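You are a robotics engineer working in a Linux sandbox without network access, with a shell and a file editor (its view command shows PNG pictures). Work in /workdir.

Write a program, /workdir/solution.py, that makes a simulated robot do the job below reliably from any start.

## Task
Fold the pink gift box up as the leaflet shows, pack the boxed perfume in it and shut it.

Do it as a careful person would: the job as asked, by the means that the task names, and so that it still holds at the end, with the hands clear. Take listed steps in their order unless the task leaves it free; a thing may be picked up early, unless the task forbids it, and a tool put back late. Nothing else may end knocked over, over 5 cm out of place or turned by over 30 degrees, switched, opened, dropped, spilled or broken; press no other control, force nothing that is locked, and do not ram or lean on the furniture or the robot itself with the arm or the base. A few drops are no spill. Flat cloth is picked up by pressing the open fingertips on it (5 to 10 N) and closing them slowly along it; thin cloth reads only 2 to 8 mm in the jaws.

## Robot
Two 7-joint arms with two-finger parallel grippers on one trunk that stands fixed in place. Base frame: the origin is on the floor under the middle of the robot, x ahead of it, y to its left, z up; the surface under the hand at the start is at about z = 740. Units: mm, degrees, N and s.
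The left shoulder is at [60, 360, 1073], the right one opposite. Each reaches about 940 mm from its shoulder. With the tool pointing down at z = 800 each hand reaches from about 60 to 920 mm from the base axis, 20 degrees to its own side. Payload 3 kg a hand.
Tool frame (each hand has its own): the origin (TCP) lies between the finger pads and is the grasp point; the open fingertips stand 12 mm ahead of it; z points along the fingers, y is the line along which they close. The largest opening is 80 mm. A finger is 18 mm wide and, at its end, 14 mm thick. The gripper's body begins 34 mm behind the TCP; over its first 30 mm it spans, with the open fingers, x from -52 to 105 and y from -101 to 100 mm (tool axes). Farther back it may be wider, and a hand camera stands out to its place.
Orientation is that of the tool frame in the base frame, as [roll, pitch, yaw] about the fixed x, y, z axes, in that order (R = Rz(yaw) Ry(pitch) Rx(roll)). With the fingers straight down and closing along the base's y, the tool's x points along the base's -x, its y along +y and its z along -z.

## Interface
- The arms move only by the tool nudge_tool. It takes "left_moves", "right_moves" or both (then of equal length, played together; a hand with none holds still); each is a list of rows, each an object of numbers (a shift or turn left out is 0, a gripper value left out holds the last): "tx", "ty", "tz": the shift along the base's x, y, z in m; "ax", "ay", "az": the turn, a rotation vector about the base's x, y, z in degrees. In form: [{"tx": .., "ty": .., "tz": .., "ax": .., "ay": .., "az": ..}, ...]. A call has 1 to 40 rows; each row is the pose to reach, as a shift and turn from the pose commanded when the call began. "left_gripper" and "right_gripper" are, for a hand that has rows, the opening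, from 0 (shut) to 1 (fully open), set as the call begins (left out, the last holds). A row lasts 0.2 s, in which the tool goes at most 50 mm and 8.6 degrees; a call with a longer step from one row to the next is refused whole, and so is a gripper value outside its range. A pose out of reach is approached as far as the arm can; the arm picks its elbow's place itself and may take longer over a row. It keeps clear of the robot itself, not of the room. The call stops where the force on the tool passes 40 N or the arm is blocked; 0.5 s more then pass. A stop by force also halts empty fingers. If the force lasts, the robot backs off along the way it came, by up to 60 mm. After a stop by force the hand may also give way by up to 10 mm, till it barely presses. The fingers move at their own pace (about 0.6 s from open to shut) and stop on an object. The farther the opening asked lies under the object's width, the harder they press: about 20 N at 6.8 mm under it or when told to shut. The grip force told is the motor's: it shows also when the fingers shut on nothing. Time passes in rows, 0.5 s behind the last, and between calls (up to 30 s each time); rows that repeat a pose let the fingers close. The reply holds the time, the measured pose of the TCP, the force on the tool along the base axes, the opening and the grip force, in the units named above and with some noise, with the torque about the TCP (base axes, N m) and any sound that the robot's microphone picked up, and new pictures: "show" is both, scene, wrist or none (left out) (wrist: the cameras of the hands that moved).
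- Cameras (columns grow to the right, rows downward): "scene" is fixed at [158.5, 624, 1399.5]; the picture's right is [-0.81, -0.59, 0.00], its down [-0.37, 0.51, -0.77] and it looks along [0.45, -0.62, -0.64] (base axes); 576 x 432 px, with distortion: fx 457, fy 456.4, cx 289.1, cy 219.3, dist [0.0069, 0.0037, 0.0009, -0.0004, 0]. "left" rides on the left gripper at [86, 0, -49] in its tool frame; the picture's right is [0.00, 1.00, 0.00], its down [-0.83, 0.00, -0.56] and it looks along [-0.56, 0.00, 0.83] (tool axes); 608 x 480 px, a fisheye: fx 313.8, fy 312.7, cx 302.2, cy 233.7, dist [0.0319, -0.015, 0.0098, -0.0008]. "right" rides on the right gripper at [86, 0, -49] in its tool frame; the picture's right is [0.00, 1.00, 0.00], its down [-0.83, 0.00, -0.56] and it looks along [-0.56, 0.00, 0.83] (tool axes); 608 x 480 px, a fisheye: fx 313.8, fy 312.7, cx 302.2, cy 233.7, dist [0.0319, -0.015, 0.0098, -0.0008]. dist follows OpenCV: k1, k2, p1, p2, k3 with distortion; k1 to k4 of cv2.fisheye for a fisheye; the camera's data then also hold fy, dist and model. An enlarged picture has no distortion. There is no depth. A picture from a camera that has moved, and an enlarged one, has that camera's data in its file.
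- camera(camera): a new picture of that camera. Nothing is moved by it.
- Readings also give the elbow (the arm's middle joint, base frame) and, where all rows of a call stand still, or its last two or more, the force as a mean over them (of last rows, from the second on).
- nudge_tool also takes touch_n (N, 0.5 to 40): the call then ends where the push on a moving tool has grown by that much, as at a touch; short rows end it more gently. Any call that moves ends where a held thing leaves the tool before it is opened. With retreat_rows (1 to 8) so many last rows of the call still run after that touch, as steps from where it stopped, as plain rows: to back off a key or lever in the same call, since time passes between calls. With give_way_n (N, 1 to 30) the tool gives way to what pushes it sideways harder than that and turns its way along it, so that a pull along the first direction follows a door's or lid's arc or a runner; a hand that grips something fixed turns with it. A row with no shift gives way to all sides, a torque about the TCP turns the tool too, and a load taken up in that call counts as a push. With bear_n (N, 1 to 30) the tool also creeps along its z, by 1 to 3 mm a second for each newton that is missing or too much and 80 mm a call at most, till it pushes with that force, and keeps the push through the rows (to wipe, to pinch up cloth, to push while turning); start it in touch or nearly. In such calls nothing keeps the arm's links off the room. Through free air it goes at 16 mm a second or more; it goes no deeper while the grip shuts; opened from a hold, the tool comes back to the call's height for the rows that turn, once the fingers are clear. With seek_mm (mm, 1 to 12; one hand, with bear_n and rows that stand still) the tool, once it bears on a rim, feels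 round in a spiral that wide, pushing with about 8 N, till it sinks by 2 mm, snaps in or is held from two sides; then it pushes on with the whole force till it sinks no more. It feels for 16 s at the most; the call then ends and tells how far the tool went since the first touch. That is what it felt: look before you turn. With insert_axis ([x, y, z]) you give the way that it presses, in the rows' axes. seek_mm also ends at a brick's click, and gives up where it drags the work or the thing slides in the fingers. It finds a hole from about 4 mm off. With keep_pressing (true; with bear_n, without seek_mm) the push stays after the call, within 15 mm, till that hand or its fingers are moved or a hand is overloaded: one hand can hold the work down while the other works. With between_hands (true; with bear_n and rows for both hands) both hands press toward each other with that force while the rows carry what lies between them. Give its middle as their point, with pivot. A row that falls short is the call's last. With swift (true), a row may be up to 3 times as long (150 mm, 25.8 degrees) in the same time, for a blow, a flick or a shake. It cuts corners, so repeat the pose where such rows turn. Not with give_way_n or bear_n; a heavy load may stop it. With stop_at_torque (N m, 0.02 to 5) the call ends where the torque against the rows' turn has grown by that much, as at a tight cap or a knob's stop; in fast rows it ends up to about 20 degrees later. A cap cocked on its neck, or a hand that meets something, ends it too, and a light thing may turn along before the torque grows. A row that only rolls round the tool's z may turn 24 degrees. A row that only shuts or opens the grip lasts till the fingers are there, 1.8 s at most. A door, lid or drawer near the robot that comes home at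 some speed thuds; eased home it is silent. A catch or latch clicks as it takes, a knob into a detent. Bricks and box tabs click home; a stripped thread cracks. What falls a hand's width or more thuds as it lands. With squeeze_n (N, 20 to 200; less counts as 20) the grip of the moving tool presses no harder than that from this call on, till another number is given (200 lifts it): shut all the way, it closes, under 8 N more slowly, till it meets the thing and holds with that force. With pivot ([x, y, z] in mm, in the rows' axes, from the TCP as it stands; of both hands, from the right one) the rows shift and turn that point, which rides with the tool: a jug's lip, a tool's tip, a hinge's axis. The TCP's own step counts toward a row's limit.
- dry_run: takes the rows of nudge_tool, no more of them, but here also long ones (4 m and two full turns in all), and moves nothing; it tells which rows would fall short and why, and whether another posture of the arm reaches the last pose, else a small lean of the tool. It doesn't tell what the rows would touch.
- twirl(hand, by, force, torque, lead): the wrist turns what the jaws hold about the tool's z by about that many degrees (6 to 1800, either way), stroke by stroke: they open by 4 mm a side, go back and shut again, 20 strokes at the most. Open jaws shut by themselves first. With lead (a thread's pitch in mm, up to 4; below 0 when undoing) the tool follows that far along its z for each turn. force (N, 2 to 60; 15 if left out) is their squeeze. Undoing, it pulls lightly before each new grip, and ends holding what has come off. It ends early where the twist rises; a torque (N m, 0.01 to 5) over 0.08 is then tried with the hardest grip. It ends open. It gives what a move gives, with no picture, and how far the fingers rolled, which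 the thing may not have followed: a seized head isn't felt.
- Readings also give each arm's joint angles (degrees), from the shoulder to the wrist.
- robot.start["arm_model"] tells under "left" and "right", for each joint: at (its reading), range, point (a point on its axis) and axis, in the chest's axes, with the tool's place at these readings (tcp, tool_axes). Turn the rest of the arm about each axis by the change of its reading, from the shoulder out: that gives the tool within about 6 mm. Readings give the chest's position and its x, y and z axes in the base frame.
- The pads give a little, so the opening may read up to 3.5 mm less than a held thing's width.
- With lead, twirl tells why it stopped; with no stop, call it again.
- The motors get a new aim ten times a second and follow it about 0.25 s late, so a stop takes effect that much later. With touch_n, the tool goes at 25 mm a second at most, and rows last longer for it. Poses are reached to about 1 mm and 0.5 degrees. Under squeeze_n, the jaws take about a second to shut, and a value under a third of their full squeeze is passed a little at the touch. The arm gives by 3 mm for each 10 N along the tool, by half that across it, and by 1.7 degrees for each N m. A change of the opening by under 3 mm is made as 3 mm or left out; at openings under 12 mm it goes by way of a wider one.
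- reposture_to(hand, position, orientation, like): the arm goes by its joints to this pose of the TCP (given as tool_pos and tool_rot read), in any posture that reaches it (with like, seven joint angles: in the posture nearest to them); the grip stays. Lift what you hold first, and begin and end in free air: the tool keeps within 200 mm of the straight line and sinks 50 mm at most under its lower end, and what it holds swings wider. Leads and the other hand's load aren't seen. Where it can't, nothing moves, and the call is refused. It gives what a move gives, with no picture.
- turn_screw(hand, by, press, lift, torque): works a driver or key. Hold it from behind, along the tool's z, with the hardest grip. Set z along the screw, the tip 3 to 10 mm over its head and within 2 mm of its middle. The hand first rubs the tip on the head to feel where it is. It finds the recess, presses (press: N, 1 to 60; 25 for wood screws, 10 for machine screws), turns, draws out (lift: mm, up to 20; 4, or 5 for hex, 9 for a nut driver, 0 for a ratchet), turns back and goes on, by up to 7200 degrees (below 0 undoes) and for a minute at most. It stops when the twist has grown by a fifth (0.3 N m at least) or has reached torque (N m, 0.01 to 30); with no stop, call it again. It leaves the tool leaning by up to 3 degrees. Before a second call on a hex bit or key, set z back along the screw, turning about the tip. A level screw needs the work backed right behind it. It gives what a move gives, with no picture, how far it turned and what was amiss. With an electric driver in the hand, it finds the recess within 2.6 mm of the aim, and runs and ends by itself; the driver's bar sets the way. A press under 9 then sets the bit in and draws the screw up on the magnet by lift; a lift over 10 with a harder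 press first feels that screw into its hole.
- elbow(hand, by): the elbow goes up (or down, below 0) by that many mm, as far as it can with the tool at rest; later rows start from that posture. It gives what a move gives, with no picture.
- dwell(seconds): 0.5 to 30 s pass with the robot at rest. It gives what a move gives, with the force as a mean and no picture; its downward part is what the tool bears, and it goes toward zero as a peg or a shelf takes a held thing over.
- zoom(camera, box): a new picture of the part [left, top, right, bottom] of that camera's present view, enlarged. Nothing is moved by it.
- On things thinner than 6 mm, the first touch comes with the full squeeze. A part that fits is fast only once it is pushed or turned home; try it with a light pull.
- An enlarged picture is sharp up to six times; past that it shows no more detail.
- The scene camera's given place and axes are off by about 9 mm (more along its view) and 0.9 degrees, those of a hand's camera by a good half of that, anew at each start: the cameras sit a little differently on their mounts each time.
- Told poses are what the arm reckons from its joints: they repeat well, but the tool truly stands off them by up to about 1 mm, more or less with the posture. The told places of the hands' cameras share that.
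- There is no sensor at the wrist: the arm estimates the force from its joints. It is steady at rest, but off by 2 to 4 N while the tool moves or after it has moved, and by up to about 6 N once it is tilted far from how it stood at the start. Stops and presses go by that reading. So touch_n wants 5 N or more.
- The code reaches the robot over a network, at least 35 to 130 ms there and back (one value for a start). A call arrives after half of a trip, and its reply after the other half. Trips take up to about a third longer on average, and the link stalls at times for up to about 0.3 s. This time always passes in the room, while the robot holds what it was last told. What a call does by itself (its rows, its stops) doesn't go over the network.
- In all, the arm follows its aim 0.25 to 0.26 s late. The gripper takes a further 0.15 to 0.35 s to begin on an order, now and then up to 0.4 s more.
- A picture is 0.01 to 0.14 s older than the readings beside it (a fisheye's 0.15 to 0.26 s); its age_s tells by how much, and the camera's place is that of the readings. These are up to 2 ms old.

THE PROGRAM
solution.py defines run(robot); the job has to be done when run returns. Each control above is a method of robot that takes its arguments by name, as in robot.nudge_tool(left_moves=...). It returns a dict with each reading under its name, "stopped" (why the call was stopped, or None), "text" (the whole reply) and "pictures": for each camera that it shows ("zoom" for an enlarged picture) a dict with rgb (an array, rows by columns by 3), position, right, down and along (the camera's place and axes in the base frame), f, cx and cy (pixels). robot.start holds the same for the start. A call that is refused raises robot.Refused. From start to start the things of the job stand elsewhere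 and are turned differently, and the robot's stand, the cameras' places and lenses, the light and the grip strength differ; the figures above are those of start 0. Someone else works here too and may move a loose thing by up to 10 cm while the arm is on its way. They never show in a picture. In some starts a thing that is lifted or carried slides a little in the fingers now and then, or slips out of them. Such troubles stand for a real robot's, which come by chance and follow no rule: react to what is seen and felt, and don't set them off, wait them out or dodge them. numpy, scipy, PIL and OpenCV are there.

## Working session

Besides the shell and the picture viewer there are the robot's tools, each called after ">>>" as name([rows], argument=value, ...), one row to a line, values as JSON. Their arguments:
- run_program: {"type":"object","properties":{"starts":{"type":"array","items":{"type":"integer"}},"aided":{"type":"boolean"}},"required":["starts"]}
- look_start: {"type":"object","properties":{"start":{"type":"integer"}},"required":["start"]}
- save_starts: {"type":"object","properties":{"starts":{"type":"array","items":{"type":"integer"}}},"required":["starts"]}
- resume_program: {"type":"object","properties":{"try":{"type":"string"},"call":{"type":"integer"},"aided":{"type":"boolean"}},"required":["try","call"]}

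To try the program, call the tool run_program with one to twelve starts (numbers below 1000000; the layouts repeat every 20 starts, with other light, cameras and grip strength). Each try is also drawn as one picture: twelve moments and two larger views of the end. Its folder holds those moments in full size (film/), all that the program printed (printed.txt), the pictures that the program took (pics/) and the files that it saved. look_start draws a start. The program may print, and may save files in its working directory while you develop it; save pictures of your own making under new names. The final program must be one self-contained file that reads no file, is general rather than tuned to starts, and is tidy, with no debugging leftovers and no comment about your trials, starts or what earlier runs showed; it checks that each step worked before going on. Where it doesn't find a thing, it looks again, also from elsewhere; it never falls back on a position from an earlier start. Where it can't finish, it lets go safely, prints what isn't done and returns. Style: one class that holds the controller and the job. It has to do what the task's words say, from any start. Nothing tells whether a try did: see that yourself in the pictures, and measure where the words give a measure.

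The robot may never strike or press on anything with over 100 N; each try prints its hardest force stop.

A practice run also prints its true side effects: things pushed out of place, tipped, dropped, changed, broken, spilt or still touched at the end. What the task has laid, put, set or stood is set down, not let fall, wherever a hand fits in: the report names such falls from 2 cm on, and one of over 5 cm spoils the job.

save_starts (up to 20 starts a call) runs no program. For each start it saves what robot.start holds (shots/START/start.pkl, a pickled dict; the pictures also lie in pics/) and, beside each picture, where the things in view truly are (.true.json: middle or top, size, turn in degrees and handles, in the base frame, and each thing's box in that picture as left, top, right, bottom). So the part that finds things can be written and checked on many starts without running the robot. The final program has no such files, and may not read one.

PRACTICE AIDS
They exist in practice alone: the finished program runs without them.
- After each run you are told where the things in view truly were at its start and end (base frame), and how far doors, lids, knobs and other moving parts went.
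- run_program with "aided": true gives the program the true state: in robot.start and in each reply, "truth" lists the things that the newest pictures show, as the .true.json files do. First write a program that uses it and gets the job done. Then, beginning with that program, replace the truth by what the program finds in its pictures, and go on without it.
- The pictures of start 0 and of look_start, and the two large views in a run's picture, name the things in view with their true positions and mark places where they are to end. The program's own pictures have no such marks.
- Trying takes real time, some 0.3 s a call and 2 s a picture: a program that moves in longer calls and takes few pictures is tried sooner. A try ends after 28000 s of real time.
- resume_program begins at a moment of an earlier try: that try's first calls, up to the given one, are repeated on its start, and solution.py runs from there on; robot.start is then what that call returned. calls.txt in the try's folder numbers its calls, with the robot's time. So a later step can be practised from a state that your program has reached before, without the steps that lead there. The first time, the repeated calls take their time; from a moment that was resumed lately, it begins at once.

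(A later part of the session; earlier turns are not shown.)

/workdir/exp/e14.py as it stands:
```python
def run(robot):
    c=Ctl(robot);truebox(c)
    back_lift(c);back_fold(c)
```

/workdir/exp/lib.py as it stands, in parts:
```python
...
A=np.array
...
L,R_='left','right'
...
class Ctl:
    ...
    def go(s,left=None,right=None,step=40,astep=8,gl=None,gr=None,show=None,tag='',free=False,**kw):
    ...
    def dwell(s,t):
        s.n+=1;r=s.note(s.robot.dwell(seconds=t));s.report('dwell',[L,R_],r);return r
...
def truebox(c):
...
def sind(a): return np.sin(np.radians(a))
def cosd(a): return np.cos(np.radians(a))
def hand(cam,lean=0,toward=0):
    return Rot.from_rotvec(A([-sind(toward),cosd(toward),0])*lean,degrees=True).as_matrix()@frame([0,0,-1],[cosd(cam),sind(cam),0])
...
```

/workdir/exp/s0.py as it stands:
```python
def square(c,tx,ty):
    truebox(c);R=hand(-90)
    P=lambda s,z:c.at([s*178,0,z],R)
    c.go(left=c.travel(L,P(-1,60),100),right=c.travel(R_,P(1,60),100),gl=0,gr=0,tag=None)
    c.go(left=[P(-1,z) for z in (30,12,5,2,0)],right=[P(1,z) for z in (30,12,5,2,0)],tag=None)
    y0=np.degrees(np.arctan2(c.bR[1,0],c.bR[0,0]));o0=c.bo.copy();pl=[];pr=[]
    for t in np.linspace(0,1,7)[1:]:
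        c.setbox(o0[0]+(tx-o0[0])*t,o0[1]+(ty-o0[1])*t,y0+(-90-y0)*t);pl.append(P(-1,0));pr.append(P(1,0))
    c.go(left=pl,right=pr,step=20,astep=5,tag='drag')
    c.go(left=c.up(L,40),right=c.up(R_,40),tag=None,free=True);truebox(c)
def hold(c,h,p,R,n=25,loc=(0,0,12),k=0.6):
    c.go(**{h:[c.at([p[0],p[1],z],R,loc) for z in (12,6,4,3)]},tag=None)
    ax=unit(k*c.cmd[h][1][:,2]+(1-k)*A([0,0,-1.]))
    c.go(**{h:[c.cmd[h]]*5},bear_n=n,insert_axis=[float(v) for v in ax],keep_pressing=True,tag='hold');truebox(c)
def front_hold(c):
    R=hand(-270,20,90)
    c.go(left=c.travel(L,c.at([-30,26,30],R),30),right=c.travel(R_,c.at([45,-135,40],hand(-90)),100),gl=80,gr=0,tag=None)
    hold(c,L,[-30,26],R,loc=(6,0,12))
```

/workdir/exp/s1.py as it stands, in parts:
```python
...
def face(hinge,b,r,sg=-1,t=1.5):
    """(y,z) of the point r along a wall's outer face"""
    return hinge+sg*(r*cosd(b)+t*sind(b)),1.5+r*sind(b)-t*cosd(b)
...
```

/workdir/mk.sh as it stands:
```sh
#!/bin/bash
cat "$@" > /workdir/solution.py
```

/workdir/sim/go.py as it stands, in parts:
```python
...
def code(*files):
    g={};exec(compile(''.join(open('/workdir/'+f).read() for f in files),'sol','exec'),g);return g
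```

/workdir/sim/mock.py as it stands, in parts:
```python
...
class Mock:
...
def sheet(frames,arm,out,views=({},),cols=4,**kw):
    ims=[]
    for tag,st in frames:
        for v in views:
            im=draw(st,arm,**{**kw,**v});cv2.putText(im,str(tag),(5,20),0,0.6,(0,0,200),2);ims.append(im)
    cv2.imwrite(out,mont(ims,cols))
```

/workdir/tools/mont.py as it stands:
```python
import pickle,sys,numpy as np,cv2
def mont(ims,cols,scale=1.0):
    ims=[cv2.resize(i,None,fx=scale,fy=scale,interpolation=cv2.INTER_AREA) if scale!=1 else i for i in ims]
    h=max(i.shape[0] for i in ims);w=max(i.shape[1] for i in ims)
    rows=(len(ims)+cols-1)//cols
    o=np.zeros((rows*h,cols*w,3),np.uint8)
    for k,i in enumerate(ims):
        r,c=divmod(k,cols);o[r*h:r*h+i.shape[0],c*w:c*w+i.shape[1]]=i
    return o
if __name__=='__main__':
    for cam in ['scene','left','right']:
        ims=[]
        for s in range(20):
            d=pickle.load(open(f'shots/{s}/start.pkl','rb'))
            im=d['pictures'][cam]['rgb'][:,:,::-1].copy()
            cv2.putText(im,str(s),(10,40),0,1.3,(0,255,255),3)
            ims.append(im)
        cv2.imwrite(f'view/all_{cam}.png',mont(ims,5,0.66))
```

```bash
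cd /workdir && cat sim/model.py sim/mock.py sim/go.py
```

```text
"""My own rough model of the blank, hands and arms (from measurements), for offline planning."""
import numpy as np, pickle, cv2
from scipy.spatial import ConvexHull
from scipy.spatial.transform import Rotation as Rot
A=np.array
T=3.0
def rect(x0,x1,y0,y1): return [(x0,y0),(x1,y0),(x1,y1),(x0,y1)]
def mir(p,sx=1,sy=1): return [(x*sx,y*sy) for x,y in p]
EAR=[(85,57),(131,57),(135,61),(135,94),(110,107.5),(85,109.5)]
WING=[(77,114.5),(87,116),(97,122),(107,133),(116,146),(124,160),(124,194),(77,210)]
TUCK=[(-72,216.6),(72,216.6),(72,247),(70,256),(63,264),(52,268),(-52,268),(-63,264),(-70,256),(-72,247)]
# name: parent, pivot, axis, polygons, crease length
PAN={'base':(None,(0,0),None,[rect(-78.5,78.5,-54,54)]+[mir(r,s) for s in(1,-1) for r in (rect(83.6,88,-54,54),rect(78.5,83.6,-17,17),rect(78.5,83.6,39.5,54),rect(78.5,83.6,-54,-39.5))],0),
 'front wall':('base',(0,-54),(-1,0,0),[rect(-85,-11,-112,-54),rect(11,85,-112,-54),rect(-11,11,-101,-54)],170),
 'back wall':('base',(0,54),(1,0,0),[rect(-85,85,54,111.9)],170),
 'lid':('back wall',(0,111.9),(1,0,0),[rect(-77,77,111.9,216.6)],154),
 'tuck flap':('lid',(0,216.6),(1,0,0),[TUCK],144)}
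for n,s in (('left',-1),('right',1)):
    ax=(0,-s,0)
    PAN[n+' front ear']=('front wall',(85*s,-83),ax,[mir(EAR,s,-1)],52)
    PAN[n+' back ear']=('back wall',(85*s,83),ax,[mir(EAR,s)],52)
    PAN[n+' outer wall']=('base',(88.3*s,0),ax,[mir(rect(88.3,146.3,-55,55),s)],108)
    PAN[n+' wall top']=(n+' outer wall',(146.3*s,0),ax,[mir(rect(146.3,153.05,-51,51),s)],102)
    PAN[n+' inner wall']=(n+' wall top',(153.05*s,0),ax,[mir([(153.05,-51),(209,-48),(209,48),(153.05,51)],s)],102)
    PAN[n+' lid wing']=('lid',(77*s,163),ax,[mir(WING,s)],95)
def prism(p,z0=-T/2,z1=T/2): return A([(x,y,z) for x,y in p for z in (z0,z1)],float)
def box(x0,x1,y0,y1,z0,z1): return prism(rect(x0,x1,y0,y1),z0,z1)
def cyl(r,z0,z1,n=12): return prism([(r*np.cos(a),r*np.sin(a)) for a in np.arange(n)*2*np.pi/n],z0,z1)
def caps(a,b,r):
    d=A([(np.cos(u)*np.cos(v),np.sin(u)*np.cos(v),np.sin(v)) for u in np.arange(8)*np.pi/4 for v in (-1.1,-0.4,0.4,1.1)])*r*1.05
    return np.vstack([d+a,d+b])
def roty(d): return Rot.from_euler('y',d,degrees=True).as_matrix()
HAND={'body':np.vstack([box(-16,16,-94,94,-34,-35),box(-20,20,-101,100,-44,-45),box(-25,25,-101,100,-90,-107)]),
      'housing':box(-52,-29,-14,14,-44,-83),
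      'camera':box(-13,13,-14,14,-22,3)@roty(-34).T+A([86,0,-49]),
      'stalk':np.vstack([box(24,26,-6,6,-90,-101),box(80,82,-6,6,-70,-81)]),
      'flange':cyl(32,-90,-113),'link7':cyl(45,-113,-170),'pilot':box(-34,34,30,96,-113,-152),'cable':box(-12,12,-101,-40,-100,-126)}
FINGER={'pad':box(-8.7,8.7,0,9,-6.5,12),
        'tip':np.vstack([box(-8.75,8.75,9,13.5,-6.5,9),box(-6,6,9,13.3,11.9,12)]),
        'shank':np.vstack([box(-8.75,8.75,6,14,-6.4,-6.5),box(-10.5,10.5,17,26,-24,-24.1)]),
        'root':box(-10.5,10.5,11,26,-24,-34)}
def panel_frames(ang):
    """rigid map (R,t) of each panel's flat coordinates into the box frame (z from the table)."""
    out={'base':(np.eye(3),A([0,0,T/2]))}
    def get(n):
        if n not in out:
            par,pv,ax,_,_=PAN[n];Rp,tp=get(par);r=Rot.from_rotvec(A(ax)*np.radians(ang.get(n,0))).as_matrix();p=A([*pv,0.])
            out[n]=(Rp@r,tp+Rp@(p-r@p))
        return out[n]
    for n in PAN: get(n)
    return out
class Arm:
    def __init__(s,m,chest=(0,0,1073)):
        s.at=A(m['at']);s.rng=A(m['range']);s.pt=A(m['point'])+chest;s.ax=A(m['axis']);s.ax/=np.linalg.norm(s.ax,axis=1)[:,None]
        s.tcp=A(m['tcp'])+chest;u,_,v=np.linalg.svd(A(m['tool_axes']).T);s.R=u@v
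    def fk(s,q):
        R=np.eye(3);t=np.zeros(3);P=[];X=[];rs=Rot.from_rotvec(s.ax*np.radians(q-s.at)[:,None]).as_matrix()
        for i in range(7):
            P.append(R@s.pt[i]+t);X.append(R@s.ax[i]);t=t+R@(s.pt[i]-rs[i]@s.pt[i]);R=R@rs[i]
        return R@s.tcp+t,R@s.R,A(P),A(X)
    def ik(s,q,p,R,it=30):
        q=A(q,float).copy();lo,hi=s.rng.T
        for k in range(it):
            p0,R0,P,X=s.fk(q);e=np.r_[(p-p0)/300,Rot.from_matrix(R@R0.T).as_rotvec()]
            J=np.vstack([np.cross(X,p0-P).T/300,X.T]);Ji=J.T@np.linalg.inv(J@J.T+1e-4*np.eye(6))
            g=np.radians(np.clip(lo+25-q,0,None)-np.clip(q-hi+25,0,None))*0.15;g[2]-=0.01*np.radians(q[2])
            dq=Ji@e+(np.eye(7)-Ji@J)@g*(k<it-4)
            q=np.clip(q+np.degrees(dq)*min(1,0.3/(np.abs(dq).max()+1e-9)),lo,hi)
            if np.linalg.norm(e)<3e-4 and np.abs(dq).max()<2e-3: break
        p0,R0,_,_=s.fk(q)
        return q,np.linalg.norm(p-p0),np.degrees(np.linalg.norm(Rot.from_matrix(R@R0.T).as_rotvec()))
    def capsules(s,q):
        p,R,P,X=s.fk(q);z=R[:,2];w=P[5];el=P[3];f=(w-el)/np.linalg.norm(w-el)
        return [(P[0],P[2],65),(el-X[3]*30,el+X[3]*30,62),(el,el+f*170,60),(el+f*170,w,42),(w-X[5]*45,w+X[5]*45,50),(w,p-z*207,52),(p-z*160,p-z*255,46)]
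def render(solids,eye,at,size=(640,480),f=900):
    w,h=size;eye=A(eye,float);a=A(at)-eye;a=a/np.linalg.norm(a);r=np.cross(a,[0,0,1.]) if abs(a[2])<0.9999 else A([1.,0,0]);r/=np.linalg.norm(r);d=np.cross(a,r)
    C=np.stack([r,d,a]);img=np.full((h,w,3),235,np.uint8);zb=np.zeros((h,w),np.float32);idb=np.zeros((h,w),np.int32);light=A([0.3,-0.5,0.8])
    for k,(V,col) in enumerate(solids):
        H=ConvexHull(V);Q=(V-eye)@C.T
        if Q[:,2].min()<20: continue
        uv=Q[:,:2]/Q[:,2:]*f+[w/2,h/2]
        for tri,eq in zip(H.simplices,H.equations):
            if eq[:3]@eye+eq[3]<=0: continue
            p=uv[tri];x0,y0=np.maximum(np.floor(p.min(0)).astype(int),0);x1,y1=np.minimum(np.ceil(p.max(0)).astype(int)+1,[w,h])
            if x1<=x0 or y1<=y0: continue
            m=np.zeros((y1-y0,x1-x0),np.uint8);cv2.fillConvexPoly(m,np.round((p-[x0,y0])*8).astype(np.int32),1,shift=3)
            n=C@eq[:3];dd=-(eq[:3]@eye+eq[3])
            iz=(n[0]*(np.arange(x0,x1)[None]-w/2)/f+n[1]*(np.arange(y0,y1)[:,None]-h/2)/f+n[2])/dd
            iz=np.clip(iz,1/Q[tri,2].max(),1/Q[tri,2].min())
            mm=(m>0)&(iz>zb[y0:y1,x0:x1]);zb[y0:y1,x0:x1][mm]=iz[mm]
            img[y0:y1,x0:x1][mm]=np.clip(A(col)*(0.72+0.3*eq[:3]@light),0,255);idb[y0:y1,x0:x1][mm]=hash(tuple(col))%100000+1
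    e=np.zeros((h,w),bool);e[1:]|=idb[1:]!=idb[:-1];e[:,1:]|=idb[:,1:]!=idb[:,:-1];img[e]=img[e]//2
    return img
def blank_solids(ang,R=np.eye(3),o=np.zeros(3)):
    out=[]
    for i,(n,(Rp,tp)) in enumerate(panel_frames(ang).items()):
        for p in PAN[n][3]: out.append(((prism(p)@Rp.T+tp)@R.T+o,(170+i,150,250-i)))
    return out
def hand_solids(p,R,g,col):
    out=[(V@R.T+p,(60,60,60+i) if n in('housing','camera','stalk') else tuple(c-i for c in col)) for i,(n,V) in enumerate(HAND.items())]
    for s in (1,-1):
        for n,V in FINGER.items(): out.append((((V+[0,g/2,0])*[1,s,1])@R.T+p,(40,40,40) if n=='pad' else (200,200,190)))
    return out
def segdist(a,b,c,d):
    t=np.linspace(0,1,12)[:,None];P=a+(b-a)*t;e=d-c;u=np.clip((P-c)@e/(e@e+1e-9),0,1)[:,None]
    return np.linalg.norm(P-c-u*e,axis=1).min()
import mujoco, numpy as np, pickle, json, sys, cv2, os
sys.path.insert(0,'/workdir/sim');sys.path.insert(0,'/workdir/tools')
from model import *
from mont import mont
class Refused(Exception): pass
PAR=dict(k=0.33/170,my=0.19/170,yld=12,set=0.65,tau=1.6,fric=0.003/170,mu_card=0.5,mu_table=0.38,mu_pad=1.0,mu_finger=0.7,dens=0.45,lo=-80,hi=175)
def vs(V): return ' '.join(f'{v:.6f}' for v in (A(V)/1000).ravel())
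def build(P,perf):
    assets=[];cnt=[0]
    def geom(V,attr):
        V=A(V,float);lo,hi=V.min(0),V.max(0)
        if len(V)==8 and all(np.all((np.abs(v-lo)<1e-6)|(np.abs(v-hi)<1e-6)) for v in V): return f'<geom type="box" pos="{vs((lo+hi)/2)}" size="{vs((hi-lo)/2)}" {attr}/>'
        cnt[0]+=1;assets.append(f'<mesh name="m{cnt[0]}" vertex="{vs(V)}"/>');return f'<geom type="mesh" mesh="m{cnt[0]}" {attr}/>'
    def body(n):
        par,pv,ax,polys,ln=PAN[n];p=A([*pv,0.]);pp=A([*PAN[par][1],0.]) if par else p
        s=f'<body name="{n}" pos="{vs(p-pp)}">'
        s+=f'<joint name="{n}" axis="{ax[0]} {ax[1]} 0" stiffness="{P["k"]*ln}" damping="{P["k"]*ln*0.02}" armature="1e-5" frictionloss="{P["fric"]*ln}" range="{P["lo"]} {P["hi"]}"/>' if par else '<freejoint name="base"/>'
        for q in polys: s+=geom(prism(q)-p,f'density="{P["dens"]/0.003}" friction="{P["mu_card"]}" contype="1" conaffinity="1"')
        return s+''.join(body(c) for c in PAN if PAN[c][0]==n)+'</body>'
    hands='';act=''
    for h,bit in (('left',2),('right',4)):
        at=f'contype="{bit}" conaffinity="{1+(6-bit)}" priority="2" mass="0"'
        hands+=f'<body name="{h}_t" mocap="true"><site name="{h}_t"/></body><body name="{h}" gravcomp="1"><joint type="free" name="{h}" damping="0"/><inertial pos="0 0 0" mass="2" diaginertia="0.02 0.02 0.02"/><site name="{h}"/>'
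        for n,V in HAND.items(): hands+=geom(V,at+f' name="{h} {n}" friction="0.5"')
        for sg in (1,-1):
            hands+=f'<body name="{h}{sg}" gravcomp="1"><inertial pos="0 0 0" mass="0.3" diaginertia="1e-4 1e-4 1e-4"/><joint type="slide" name="{h}{sg}" axis="0 {sg} 0" damping="60"/>'
            for n,V in FINGER.items(): hands+=geom((V*[1,sg,1]),at+f' name="{h} {n}{sg}" friction="{P["mu_pad"] if n=="pad" else P["mu_finger"]}"')
            hands+='</body>'
        hands+='</body>'
        for i in range(6):
            g=[0]*6;g[i]=1;kp,kv=(3500,150) if i<3 else (34,1.5)
            act+=f'<position site="{h}" refsite="{h}_t" gear="{" ".join(map(str,g))}" kp="{kp}" kv="{kv}"/>'
        act+=f'<position name="g{h}" joint="{h}1" kp="12000" forcerange="-40 40"/>'
    b=body('base')
    eq=''.join(f'<joint joint1="{h}1" joint2="{h}-1" solref="0.004 1" solimp="0.99 0.999 0.001"/>' for h in ('left','right'))
    return f'''<mujoco><option timestep="0.001" integrator="implicitfast" cone="elliptic" impratio="10" noslip_iterations="4"/><default><geom solref="0.003 1" solimp="0.98 0.999 0.0005"/></default><asset>{"".join(assets)}</asset><worldbody>
<geom name="table" type="plane" size="2 2 1" pos="0 0 0.74" friction="{P["mu_table"]}" priority="1" contype="1" conaffinity="1"/>{b}
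<body name="perfume" pos="{vs(perf[:3])}" euler="0 0 {perf[3]}"><freejoint/><geom type="box" size="0.0525 0.0225 0.016" mass="0.1" friction="0.5"/></body>{hands}</worldbody><equality>{eq}</equality><actuator>{act}</actuator></mujoco>'''
def wxyz(R): q=Rot.from_matrix(R).as_quat();return np.r_[q[3],q[:3]]
class Mock:
    Refused=Refused
    def __init__(s,start=0,pose=None,ang=None,**par):
        s.P=P={**PAR,**par};st=pickle.load(open(f'/workdir/shots/{start}/start.pkl','rb'));s.st=st
        pose=pose or json.load(open('/workdir/tools/poses.json'))[str(start)]
        pf=[t for c in ('scene','left','right') for t in json.load(open(f'/workdir/shots/{start}/pics/000_{c}.true.json'))['things'] if t['name']=='boxed perfume'][0]
        s.m=m=mujoco.MjModel.from_xml_string(build(P,[*pf['centre'],pf['yaw']]));s.d=d=mujoco.MjData(m)
        d.joint('base').qpos[:]=[pose[0]/1000,pose[1]/1000,0.7415,*wxyz(Rot.from_euler('z',pose[2],degrees=True).as_matrix())]
        s.names=[n for n in PAN if n!='base'];s.qi=A([m.joint(n).qposadr[0] for n in s.names]);s.peak=np.zeros(len(s.names));s.ji=A([m.joint(n).id for n in s.names]);s.ln=A([PAN[n][4] for n in s.names])
        for n,a in (ang or {}).items(): d.joint(n).qpos[0]=m.qpos_spring[m.joint(n).qposadr[0]]=np.radians(a);s.peak[s.names.index(n)]=abs(a)/P['set']+12
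        s.cmd={};s.g={};s.gcur={};s.keep={};s.arm={};s.q={};s.sq={};s.lag={}
        for h in ('left','right'):
            s.cmd[h]=(A(st[h+'_tool_pos']),Rot.from_euler('xyz',st[h+'_tool_rot'],degrees=True).as_matrix());s.g[h]=s.gcur[h]=80.
            d.joint(h).qpos[:]=[*s.cmd[h][0]/1000,*wxyz(s.cmd[h][1])];d.joint(h+'1').qpos[0]=d.joint(h+'-1').qpos[0]=0.04
            s.arm[h]=Arm(st['arm_model'][h]);s.q[h]=A(st[h+'_joint angles']);s.aim(h,*s.cmd[h])
        s.frames=[];s.warn={};s.ncall=0;s.film=False;s.armcheck=True;s.verbose=True
        s.run(0.1);s.start={**st,**s.reply(None)}
    def aim(s,h,p,R):
        i=s.m.body(h+'_t').mocapid[0];s.d.mocap_pos[i]=p/1000;s.d.mocap_quat[i]=wxyz(R)
    def pose(s,h): b=s.d.body(h);return b.xpos*1000,b.xmat.reshape(3,3).copy()
    def force(s,h):
        f=np.zeros(3);c6=np.zeros(6);root=s.m.body(h).id;d=s.d
        if not d.ncon: return f
        r=s.m.body_rootid[s.m.geom_bodyid[d.contact.geom]]==root
        for i in np.nonzero(r.any(1))[0]:
            mujoco.mj_contactForce(s.m,d,i,c6);f+=(d.contact.frame[i].reshape(3,3).T@c6[:3])*(1 if r[i,1] else -1)
        return f
    def run(s,t):
        m,d,P=s.m,s.d,s.P
        for _ in range(max(1,int(round(t/0.01)))):
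            for h in s.g:
                s.gcur[h]+=np.clip(s.g[h]-s.gcur[h],-1.4,1.4);d.actuator('g'+h).ctrl[0]=s.gcur[h]/2000
            mujoco.mj_step(m,d,10)
            q=np.degrees(d.qpos[s.qi]);s.peak=np.maximum(s.peak,np.abs(q));y=P['yld'];el=y+(1-P['set'])*np.maximum(s.peak-y,0)
            m.jnt_stiffness[s.ji]=P['my']*s.ln/np.radians(el);r=np.degrees(m.qpos_spring[s.qi])
            up=P['set']*(q-y);dn=np.where(r>0,np.minimum(q+1.3*y,r),np.minimum(r,P['set']*(q+y)))
            tg=np.where((up>r)&(q-r>y),up,np.where(r-q>y,np.minimum(dn,r),r))
            m.qpos_spring[s.qi]=np.radians(r+(tg-r)*0.01/P['tau'])
    def watch(s):
        m,d=s.m,s.d
        for g in d.contact.geom:
            n=[m.geom(i).name or m.body(m.geom_bodyid[i]).name for i in g]
            hb=[x.split(' ')[0] in('left','right') and x.split(' ')[1] in HAND for x in n]
            both=all(m.geom_contype[i]>1 for i in g)
            if any(hb) or both: s.warn.setdefault('touch '+' / '.join(n),'')
    def arms(s):
        if not s.armcheck: return
        for h in s.q:
            q,e,ea=s.arm[h].ik(s.q[h],*s.pose(h));s.q[h]=q;mg=np.minimum(q-s.arm[h].rng[:,0],s.arm[h].rng[:,1]-q)
            if e>2 or ea>1: s.warn[h+' unreachable']=f'{e:.0f} {ea:.0f} {q.round()}'
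            elif mg.min()<4: s.warn[h+' near limit']=f'{q.round()}'
        C={h:s.arm[h].capsules(s.q[h]) for h in s.q}
        for h in s.q:
            p,R=s.pose(h);C[h]=C[h]+[(p+R@[0,-76,-66],p+R@[0,76,-66],30),(p+R@[0,60,-132],p+R@[0,0,-135],38),(p+R@[90,0,-57],p+R@[30,0,-92],17),(p+R@[-40,0,-56],p+R@[-40,0,-72],16)]
        dm,i,j=min((segdist(a,b,c,e)-r-t,i,j) for i,(a,b,r) in enumerate(C['left']) for j,(c,e,t) in enumerate(C['right']))
        if dm<25 and dm<s.warn.get('arms close',(99,))[0]: s.warn['arms close']=(round(dm),i,j)
        for h in s.q:
            lo=min(min(a[2],b[2])-r for a,b,r in C[h][:7])-740
            if lo<25: s.warn[h+' arm low']=round(lo)
    def nudge_tool(s,left_moves=None,right_moves=None,left_gripper=None,right_gripper=None,show=None,touch_n=None,bear_n=None,insert_axis=None,keep_pressing=False,squeeze_n=None,swift=False,**kw):
        assert not kw,kw
        rows={h:r for h,r in (('left',left_moves),('right',right_moves)) if r};n=len(next(iter(rows.values())));assert 1<=n<=40 and all(len(r)==n for r in rows.values())
        path={}
        for h,g in (('left',left_gripper),('right',right_gripper)):
            if h in rows:
                if g is not None: s.g[h]=g*80
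                s.keep.pop(h,None);p0,R0=s.cmd[h]
                path[h]=[(p0,R0)]+[(p0+1000*A([r.get(k,0) for k in('tx','ty','tz')]),Rot.from_rotvec([r.get(k,0) for k in('ax','ay','az')],degrees=True).as_matrix()@R0) for r in rows[h]]
                for a,b in zip(path[h],path[h][1:]):
                    if np.linalg.norm(a[0]-b[0])>50.01 or np.linalg.norm(Rot.from_matrix(b[1]@a[1].T).as_rotvec(degrees=True))>8.61: raise Refused('row too long')
                if squeeze_n: s.m.actuator('g'+h).forcerange[:]=[-2*min(squeeze_n,70),2*min(squeeze_n,70)]
            elif h not in s.keep and np.linalg.norm(s.force(h))>3: s.cmd[h]=s.pose(h);s.aim(h,*s.cmd[h])
        f0={h:s.force(h) for h in rows};stop=None;off={h:np.zeros(3) for h in rows}
        def creep(h,ax,fn,dt): return ax*np.clip((fn+s.force(h)@ax)*2.0,-16,16)*dt
        def tick(dt):
            for h,(ax,fn) in s.keep.items(): s.cmd[h]=(s.cmd[h][0]+creep(h,ax,fn,dt),s.cmd[h][1]);s.aim(h,*s.cmd[h])
            s.run(dt)
        for i in range(n+(2 if bear_n else 0)):
            i0,i1=min(i,n),min(i+1,n)
            k=10 if not touch_n else max(10,int(max(np.linalg.norm(path[h][i1][0]-path[h][i0][0]) for h in rows)/25/0.02))
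            for j in range(1,k+1):
                for h in rows:
                    a,b=path[h][i0],path[h][i1]
                    if bear_n: off[h]+=creep(h,A(insert_axis,float)/np.linalg.norm(insert_axis) if insert_axis is not None else a[1][:,2],bear_n,0.02)
                    s.cmd[h]=(a[0]+(b[0]-a[0])*j/k+off[h],Rot.from_rotvec(Rot.from_matrix(b[1]@a[1].T).as_rotvec()*j/k).as_matrix()@a[1]);s.aim(h,*s.cmd[h])
                tick(0.02)
                if j%2==0:
                    for h in s.cmd:
                        f=s.force(h)
                        if np.linalg.norm(f)>40: stop=f'stopped in row {i+1} ({h} hand): the force on the tool passed its limit at 40 N';s.keep={}
                        elif touch_n and h in rows and np.linalg.norm(f-f0[h])>touch_n: stop=f'stopped in row {i+1} ({h} hand): the force on the tool changed by as much as was asked'
                if stop: break
            s.watch();s.arms()
            if s.film: s.snap(f'{s.ncall+1}.{i+1}')
            if stop: break
        if stop:
            for h in rows: s.cmd[h]=s.pose(h);s.aim(h,*s.cmd[h])
        elif keep_pressing:
            for h in rows: s.keep[h]=(A(insert_axis,float)/np.linalg.norm(insert_axis) if insert_axis is not None else s.cmd[h][1][:,2],bear_n)
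        for _ in range(15): tick(0.02)
        s.d.time+=0.3
        return s.reply(stop)
    def angles(s): return dict(zip(s.names,np.degrees(s.d.qpos[s.qi])))
    def state(s):
        p,R=s.pose('base');return dict(ang=s.angles(),R=R,o=p-R@[0,0,T/2],hands={h:(*s.pose(h),s.d.joint(h+'1').qpos[0]*2000) for h in s.g},q=dict(s.q),perf=s.pose('perfume'))
    def snap(s,tag): s.frames.append((tag,s.state()))
    def reply(s,stop):
        r={'stopped':stop,'clock':s.d.time,'text':'','pictures':{}};s.ncall+=1
        for h in s.g:
            p,R=s.pose(h);r[h+'_tool_pos']=list(p);r[h+'_tool_rot']=list(Rot.from_matrix(R).as_euler('xyz',degrees=True));r[h+'_wrist_force']=r[h+'_mean force']=list(s.force(h))
            r[h+'_opening']=round(s.d.joint(h+'1').qpos[0]*2000,1);r[h+'_joint angles']=list(s.q[h]);r[h+'_grasp_force']=abs(s.d.actuator('g'+h).force[0])/2
        p,R=s.pose('base');yaw=np.degrees(np.arctan2(R[1,0],R[0,0]))
        tr=[dict(name='pink gift box',centre=list(p),yaw=yaw,tilt=round(np.degrees(np.arccos(min(1,R[2,2])))))]
        for n,a in s.angles().items(): tr.append(dict(name='pink gift box '+n,now=a,pivot=list(s.d.body(n).xpos*1000)))
        p,R=s.pose('perfume');tr.append(dict(name='boxed perfume',centre=list(p),yaw=np.degrees(np.arctan2(R[1,0],R[0,0]))));r['truth']=tr
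        if s.warn and s.verbose: print('    !!',s.warn)
        s.warn={}
        if not s.film: s.snap(str(s.ncall-1))
        return r
    def dwell(s,seconds): s.run(min(seconds,6));return s.reply(None)
    def camera(s,camera): return s.reply(None)
    def zoom(s,camera,box): return s.reply(None)
    def save(s,f): pickle.dump(({k:getattr(s,k) for k in('cmd','g','gcur','keep','q','peak')},s.d.qpos.copy(),s.m.qpos_spring.copy(),s.d.time),open(f,'wb'))
    def load(s,f):
        a,q,sp,t=pickle.load(open(f,'rb'));s.__dict__.update(a);s.d.qpos[:]=q;s.m.qpos_spring[:]=sp;s.d.time=t
        for h in s.g: s.aim(h,*s.cmd[h])
        s.run(0.1);s.frames=[];s.ncall=0;s.start={**s.st,**s.reply(None)}
def draw(st,arm,az=-60,el=25,dist=800,size=(480,400),f=900,at=(0,0,50),arms=True):
    yaw=np.arctan2(st['R'][1,0],st['R'][0,0]);Rb=Rot.from_euler('z',yaw).as_matrix();o=A([*st['o'][:2],740])
    S=blank_solids(st['ang'],st['R'],st['o'])
    for h,col in (('left',(250,200,160)),('right',(170,240,190))):
        S+=hand_solids(*st['hands'][h],col)
        if arms: S+=[(caps(*c),tuple(x-20-i for x in col)) for i,c in enumerate(arm[h].capsules(st['q'][h])) if i>1]
    if 'perf' in st: S.append((box(-52.5,52.5,-22.5,22.5,-16,16)@st['perf'][1].T+st['perf'][0],(60,90,20)))
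    S=[((V-o)@Rb,c) for V,c in S]+[(box(-330,330,-200,330,-5,-0.1),(150,200,220))]
    a,e=np.radians([az,el]);return render(S,A(at)+dist*A([np.cos(a)*np.cos(e),np.sin(a)*np.cos(e),np.sin(e)]),at,size,f)
def sheet(frames,arm,out,views=({},),cols=4,**kw):
    ims=[]
    for tag,st in frames:
        for v in views:
            im=draw(st,arm,**{**kw,**v});cv2.putText(im,str(tag),(5,20),0,0.6,(0,0,200),2);ims.append(im)
    cv2.imwrite(out,mont(ims,cols))
import sys,time;sys.path.insert(0,'/workdir/sim')
from mock import *
def code(*files):
    g={};exec(compile(''.join(open('/workdir/'+f).read() for f in files),'sol','exec'),g);return g
```

```bash
cd /workdir && ./mk.sh exp/lib.py exp/s0.py exp/s1.py exp/s2.py exp/e14.py && ls view pics start0 start0/pics
```

```text
pics:

start0:
pics

start0/pics:
000_left.json
000_left.png
000_right.json
000_right.png
000_scene.json
000_scene.png

view:
a.png
all_left.png
all_right.png
all_scene.png
b.png
ortho.png
ortho_raw.png
```

>>> resume_program(try="020_start0", call=22, aided=true)

```text
start 0: the program ran to its end; ended at 95 s after 20 calls; force stops 0; side effects: gift box right inner is still touched; picture: runs/021_start0/film.png
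truly, at the start (base frame, mm): pink gift box middle [532.0, 153.0, 741.0], turned -80.0 degrees; boxed perfume middle [581.0, -165.0, 756.0], turned 160.0 degrees; pink gift box inside top [536.0, 154.0, 743.0], turned -80.0 degrees; pink gift box left wall top middle [505.0, 301.0, 741.0], turned to 0.0 degrees (shut 90.0, open 0.0); pink gift box left outer wall middle [511.0, 269.0, 741.0], turned to -0.0 degrees (shut 90.0, open 0.0); pink gift box left front ear middle [432.0, 245.0, 741.0], turned to -0.0 degrees (shut 90.0, open 0.0); pink gift box left inner wall middle [499.0, 332.0, 741.0], turned to 0.0 degrees (shut 90.0, open 0.0); pink gift box left back ear middle [593.0, 275.0, 741.0], turned to 0.0 degrees (shut 90.0, open 0.0); pink gift box front wall middle [451.0, 138.0, 741.0], turned to 0.0 degrees (shut 90.0, open 0.0); pink gift box back wall middle [614.0, 168.0, 741.0], turned to -0.0 degrees (shut 90.0, open 0.0); pink gift box left lid wing middle [677.0, 280.0, 741.0], turned to 0.0 degrees (shut 90.0, open 0.0); pink gift box lid middle [694.0, 183.0, 741.0], turned to -0.0 degrees (shut 90.0, open 0.0); pink gift box right front ear middle [472.0, 32.0, 741.0], turned to -0.0 degrees (shut 90.0, open 0.0); pink gift box right outer wall middle [553.0, 38.0, 741.0], turned to -0.0 degrees (shut 90.0, open 0.0); pink gift box right back ear middle [632.0, 61.0, 741.0], turned to 0.0 degrees (shut 90.0, open 0.0); pink gift box right wall top middle [559.0, 6.0, 741.0], turned to 0.0 degrees (shut 90.0, open 0.0)
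truly, at the end (base frame, mm): pink gift box middle [523.0, 156.0, 742.0], turned -87.0 degrees; boxed perfume middle [581.0, -165.0, 756.0], turned 160.0 degrees; pink gift box inside top [527.0, 156.0, 743.0], turned -87.0 degrees; pink gift box right inner wall middle [532.0, -26.0, 741.0], turned to 0.2 degrees (shut 90.0, open 0.0); pink gift box right wall top middle [531.0, 6.0, 741.0], turned to -0.2 degrees (shut 90.0, open 0.0); pink gift box right outer wall middle [529.0, 38.0, 741.0], turned to -0.0 degrees (shut 90.0, open 0.0); pink gift box right front ear middle [469.0, 44.0, 769.0], turned to -7.9 degrees (shut 90.0, open 0.0); pink gift box right back ear middle [604.0, 51.0, 759.0], turned to 0.0 degrees (shut 90.0, open 0.0); pink gift box tuck flap middle [720.0, 165.0, 863.0], turned to -3.2 degrees (shut 90.0, open 0.0); pink gift box lid middle [661.0, 162.0, 814.0], turned to 0.3 degrees (shut 90.0, open 0.0); pink gift box left lid wing middle [657.0, 260.0, 814.0], turned to 0.0 degrees (shut 90.0, open 0.0); pink gift box right lid wing middle [666.0, 64.0, 814.0], turned to 0.0 degrees (shut 90.0, open 0.0); pink gift box back wall middle [600.0, 159.0, 760.0], turned to 40.6 degrees (shut 90.0, open 0.0); pink gift box front wall middle [467.0, 153.0, 770.0], turned to 84.4 degrees (shut 90.0, open 0.0); pink gift box left back ear middle [593.0, 268.0, 759.0], turned to 0.0 degrees (shut 90.0, open 0.0); pink gift box left outer wall middle [518.0, 273.0, 742.0], turned to 0.7 degrees (shut 90.0, open 0.0)
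truly, parts that move: pink gift box left wall top turns from 90 (shut) to 0 (open) degrees: 0 at the start, -0.2 to 0 on the way, -0.2 at the end; pink gift box left outer wall turns from 90 (shut) to 0 (open) degrees: -0 at the start, -0 to 0.8 on the way, 0.7 at the end; pink gift box left front ear turns from 90 (shut) to 0 (open) degrees: -0 at the start, -21.5 to -0 on the way, -7.9 at the end; pink gift box left inner wall turns from 90 (shut) to 0 (open) degrees: 0 at the start, 0 to 0.1 on the way, 0.1 at the end; pink gift box left back ear turns from 90 (shut) to 0 (open) degrees: 0 at the start, 0 to 0 on the way, 0 at the end; pink gift box front wall turns from 90 (shut) to 0 (open) degrees: 0 at the start, 0 to 144.1 on the way, 84.4 at the end; pink gift box back wall turns from 90 (shut) to 0 (open) degrees: -0 at the start, -0 to 43.7 on the way, 40.6 at the end; pink gift box left lid wing turns from 90 (shut) to 0 (open) degrees: 0 at the start, 0 to 0 on the way, 0 at the end
  OFF left [ -3.3   0.  -10.9] 0 
[6] hold t=63 R p=23,1,17 e=0.0,0.0,0.0 F=9,-9,26 o=80 | F=84 lfe=-8 rfe=-8 | 521,156,741 -86 0
[7] pre t=64 L p=-99,233,14 e=-4.1,1.0,1.3 F=-6,4,0 o=29 | F=84 lfe=-8 rfe=-8 | 522,156,741 -87 0
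[8] lift t=66 L p=-97,221,73 e=-2.8,-0.2,-0.8 F=-4,2,0 o=29 | F=84 B=14 LID=10 TUCK=-1 lfe=-8 rfe=-8 | 523,156,741 -87 0
[9] lift t=68 L p=-95,-1,182 e=-0.4,-0.2,0.6 F=1,1,0 o=30 | F=84 B=44 lfe=-8 rfe=-8 lo=1 | 524,156,741 -88 0
[10] dwell t=70 L p=-95,-2,182 e=-0.7,-1.1,0.6 F=1,1,0 o=30 R p=25,1,17 e=0.1,1.4,0.0 F=6,-5,27 o=80 | F=84 B=41 lfe=-8 rfe=-8 lo=1 | 524,156,741 -88 0
[11] off t=72 L p=-130,120,178 e=-1.1,-0.5,0.7 F=0,2,1 o=30 | F=84 B=41 TUCK=-3 lfe=-8 rfe=-8 lo=1 | 524,156,741 -88 0
[523.9 155.6 -87.7]
  OFF right [  1.   -1.6 -13.8] 0 
[14] hold t=79 R p=184,0,15 e=0.0,0.0,0.0 F=6,-10,27 o=66 | F=84 B=41 TUCK=-3 rfe=-8 | 523,155,742 -87 0
[15] behind t=81 L p=-9,206,160 e=0.6,-0.2,0.4 F=2,2,-0 o=30 | F=84 B=41 TUCK=-3 rfe=-8 | 523,155,742 -87 0
[16] push t=83 L p=-11,17,202 e=-0.5,0.4,0.4 F=1,-0,-1 o=30 | F=84 B=41 TUCK=-3 lfe=-8 rfe=-8 | 523,156,742 -87 0
[17] down t=86 L p=-10,36,42 e=0.1,0.2,-0.7 F=1,-2,-1 o=30 | F=84 B=41 lfe=-8 rfe=-8 lo=1 | 523,156,742 -87 0
[18] over t=87 L p=-10,28,33 e=-0.1,0.5,-0.3 F=1,-0,-1 o=30 | F=84 B=41 lfe=-8 rfe=-8 lo=1 | 523,156,742 -87 0
[19] dwell t=93 L p=-10,28,33 e=-0.2,0.7,-0.1 F=1,-0,-1 o=30 R p=183,1,15 e=-0.3,0.4,-0.1 F=5,-8,28 o=66 | F=84 B=41 lfe=-8 rfe=-8 lo=1 | 523,156,742 -87 0
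[20] off t=95 L p=-11,122,204 e=-0.7,0.1,-0.4 F=1,-2,-0 o=30 | F=84 B=41 TUCK=-3 rfe=-8 lo=1 | 523,156,742 -87 0
[523.3 155.5 -87.4]
```

View /workdir/runs/021_start0/film.png

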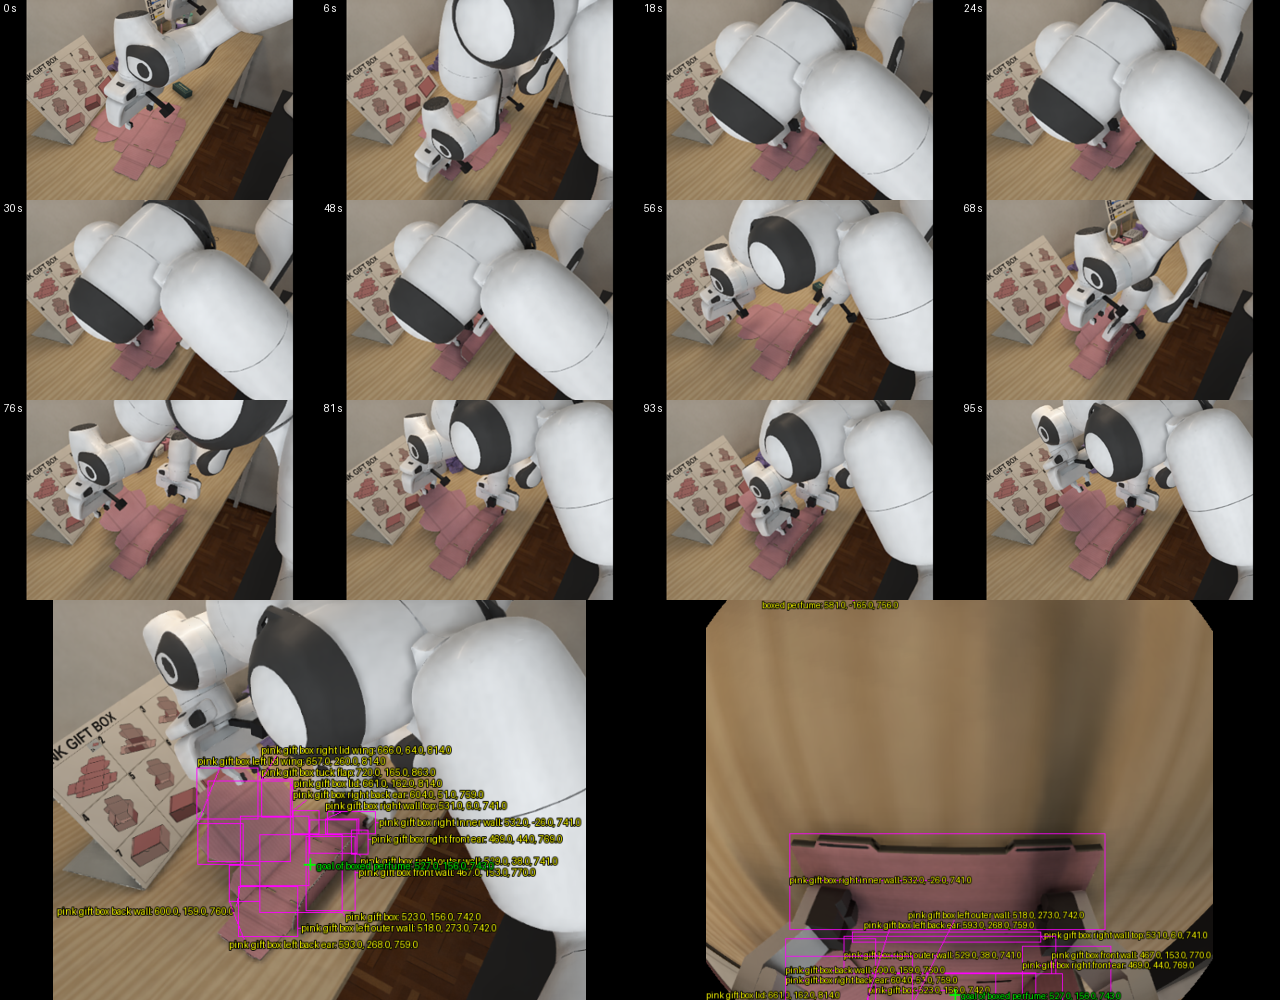

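```bash
cd /workdir && cat >> exp/lib.py <<'EOF'
HINGE={'F':(None,(0,-54),(-1,0,0)),'B':(None,(0,54),(1,0,0)),'LID':('B',(0,111.9),(1,0,0)),'TUCK':('LID',(0,216.6),(1,0,0))}
for _n,_s in (('l',-1),('r',1)):
    for _k,_p,_x in (('fe','F',85),('be','B',85),('o',None,88.3),('t',_n+'o',146.3),('i',_n+'t',153.05),('w','LID',77)): HINGE[_n+_k]=(_p,(_x*_s,0),(0,-_s,0))
def pframe(n,a):
    if n is None: return np.eye(3),A([0,0,1.5])
    par,pv,ax=HINGE[n];Rp,tp=pframe(par,a);r=Rot.from_rotvec(A(ax)*np.radians(a.get(n,0))).as_matrix();p=A([*pv,0.])
    return Rp@r,tp+Rp@(p-r@p)
def ppoint(n,a,p): R,t=pframe(n,a);return R@A(p,float)+t
def angs(c): return {v:c.T[k]['now'] for k,v in c.SHORT.items() if k in c.T}
SIDE={1:R_,-1:L};G={L:'gl',R_:'gr'};SN={1:'r',-1:'l'}
def mv(c,h,path,g=None,**kw): return c.go(**{h:path,G[h]:g},**kw)
def cam_az(h,a): return (a+345)%360-345 if h==L else (a+195)%360-195
EOF
cat > exp/s2.py <<'EOF'
def back_lift(c):
    RH=hand(-90,20,-90);R=hand(-90)
    P=lambda x,a:c.at([x,54+178*cosd(a),0.6+178*sind(a)],R,(0,(13.5+15)*np.sign(R[0,1]),12))
    c.go(left=c.up(L,60),right=c.up(R_,80),tag=None,free=True);truebox(c)
    c.go(left=c.travel(L,P(-80,8),90),gl=30,tag=None,free=True)
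    c.go(right=c.travel(R_,c.at([25,-2,30],RH),110),gr=80,tag=None,free=True)
    hold(c,R_,[25,-2],RH,n=28,loc=(6,0,12))
    c.go(left=[P(-78,3),P(-77,0.6),P(-76,0)]+[P(-66,0)]*3,tag='pre')
    c.go(left=[P(-66,a) for a in (2,5,9,14,20)],tag='lift')
    c.go(left=[P(-66,a) for a in range(28,109,10)],tag='lift');c.dwell(1.5)
    c.go(left=[P(-66,a) for a in (95,80,68)]+[P(-100,68)],tag='off',free=True);print(truebox(c))
def side_press(c,s,n=25):
    h=SIDE[s];RH=hand(90*s-90)
    mv(c,h,c.travel(h,c.at([184*s,0,30],RH),90),66,tag=None,free=True);truebox(c)
    hold(c,h,[184*s,0],RH,n=n)
def back_fold(c,top=149):
    Q=lambda b,r,l:c.at([-10,*face(54,b,r,1)],hand(-90,l,90),(8.7,0,12))
    b0=angs(c)['B'];t=ppoint('TUCK',angs(c),[0,268,-1.5]);R=hand(-90)
    E=lambda y,z:c.at([-10,y,z],R,(8.7,0,12))
    mv(c,L,c.travel(L,E(t[1]+10,t[2]+20),t[2]+50)+[E(t[1]+10,t[2]-15)],0,tag='behind',free=True)
    c.go(left=[E(54+213*cosd(b),1.5+213*sind(b)-15) for b in np.arange(b0,86,8)]+[Q(b,195,(b-85)*1.4) for b in (95,105)],tag='push')
    c.go(left=[Q(b,r,32) for b,r in ((112,170),(118,140),(123,110),(127,80),(130,60),(133,48))],step=20,tag='down')
    c.go(left=[Q(b,48,32) for b in np.linspace(136,top,4)],tag='over');c.dwell(5)
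    c.go(left=[Q(b,r,32) for b,r in ((135,48),(122,60),(115,100),(105,140),(90,190),(75,205))],tag='off',free=True);print(truebox(c))
EOF
cat > exp/e14.py <<'EOF'
def run(robot):
    c=Ctl(robot);truebox(c)
    back_fold(c)
EOF
./mk.sh exp/lib.py exp/s0.py exp/s1.py exp/s2.py exp/e14.py; tail -22 runs/021_start0/calls.txt | tr '\n' ';'
cat > /tmp/t.py <<'EOF'
import sys;sys.path.insert(0,'/workdir/sim')
from go import *
m=Mock(0,pose=(523,156,-87),ang={'front wall':84,'back wall':41,'left front ear':-8,'right front ear':-8},mu_finger=0.6)
g=code('exp/lib.py','exp/s0.py','exp/s1.py','exp/s2.py');c=g['Ctl'](m);g['truebox'](c)
g['side_press'](c,1);g['back_fold'](c)
sheet(m.frames[3:],m.arm,'view/a.png',cols=4,az=170,el=15,dist=1100,at=(0,60,100),size=(380,330))
EOF
time python /tmp/t.py
```

```text
21 48.4 s dwell;22 50.1 s nudge_tool;23 51.0 s nudge_tool;24 56.2 s nudge_tool;25 57.1 s nudge_tool;26 59.3 s nudge_tool;27 61.0 s nudge_tool;28 62.6 s nudge_tool;29 64.5 s nudge_tool;30 66.1 s nudge_tool;31 68.5 s nudge_tool;32 70.5 s dwell;33 72.2 s nudge_tool;34 75.6 s nudge_tool;35 77.2 s nudge_tool;36 78.7 s nudge_tool;37 81.0 s nudge_tool;38 82.9 s nudge_tool;39 85.7 s nudge_tool;40 87.0 s nudge_tool;41 92.6 s dwell;42 95.1 s nudge_tool;[3] hold t=7 R p=184,0,15 e=0.0,0.0,0.0 F=-0,0,25 o=66 | F=84 B=38 lfe=-8 rfe=-8 | 523,156,742 -87 0
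[4] behind t=10 L p=-10,243,128 e=0.0,0.0,0.0 F=0,0,0 o=-0 | F=84 B=38 lfe=-8 rfe=-8 | 523,156,742 -87 0
[5] push t=12 L p=-10,19,197 e=0.0,0.4,-0.1 F=0,1,-0 o=0 | F=84 B=96 LID=11 TUCK=3 lfe=-8 rfe=-8 ri=1 | 523,156,742 -87 0
[6] down t=15 L p=-10,36,46 e=-0.0,0.3,2.8 F=-0,1,10 o=-0 | F=84 B=130 LID=1 lfe=-8 rfe=-8 lbe=-2 rbe=-2 | 523,156,741 -87 0
  OFF left [ 4.2  0.2 10.2] 1 
[7] over t=16 L p=-10,32,43 e=0.1,4.2,10.2 F=1,15,35 o=0 | F=83 B=134 LID=1 lfe=-8 rfe=-8 lbe=-4 rbe=-4 | 521,155,741 -86 0
[8] dwell t=22 L p=-9,31,43 e=0.6,3.7,10.3 F=2,14,35 o=0 R p=184,1,15 e=0.3,1.3,-0.0 F=1,3,22 o=67 | F=83 B=134 LID=1 lfe=-8 rfe=-8 lbe=-4 rbe=-4 | 521,155,741 -86 0
    !! {'touch tuck flap / left camera': ''}
[9] off t=24 L p=-10,122,205 e=-0.0,-0.0,-0.0 F=0,0,0 o=0 | F=84 B=78 lfe=-8 rfe=-8 | 517,155,742 -85 0
[516.9 155.  -85. ]
real	0m17.498s
user	0m17.469s
sys	0m0.095s
```

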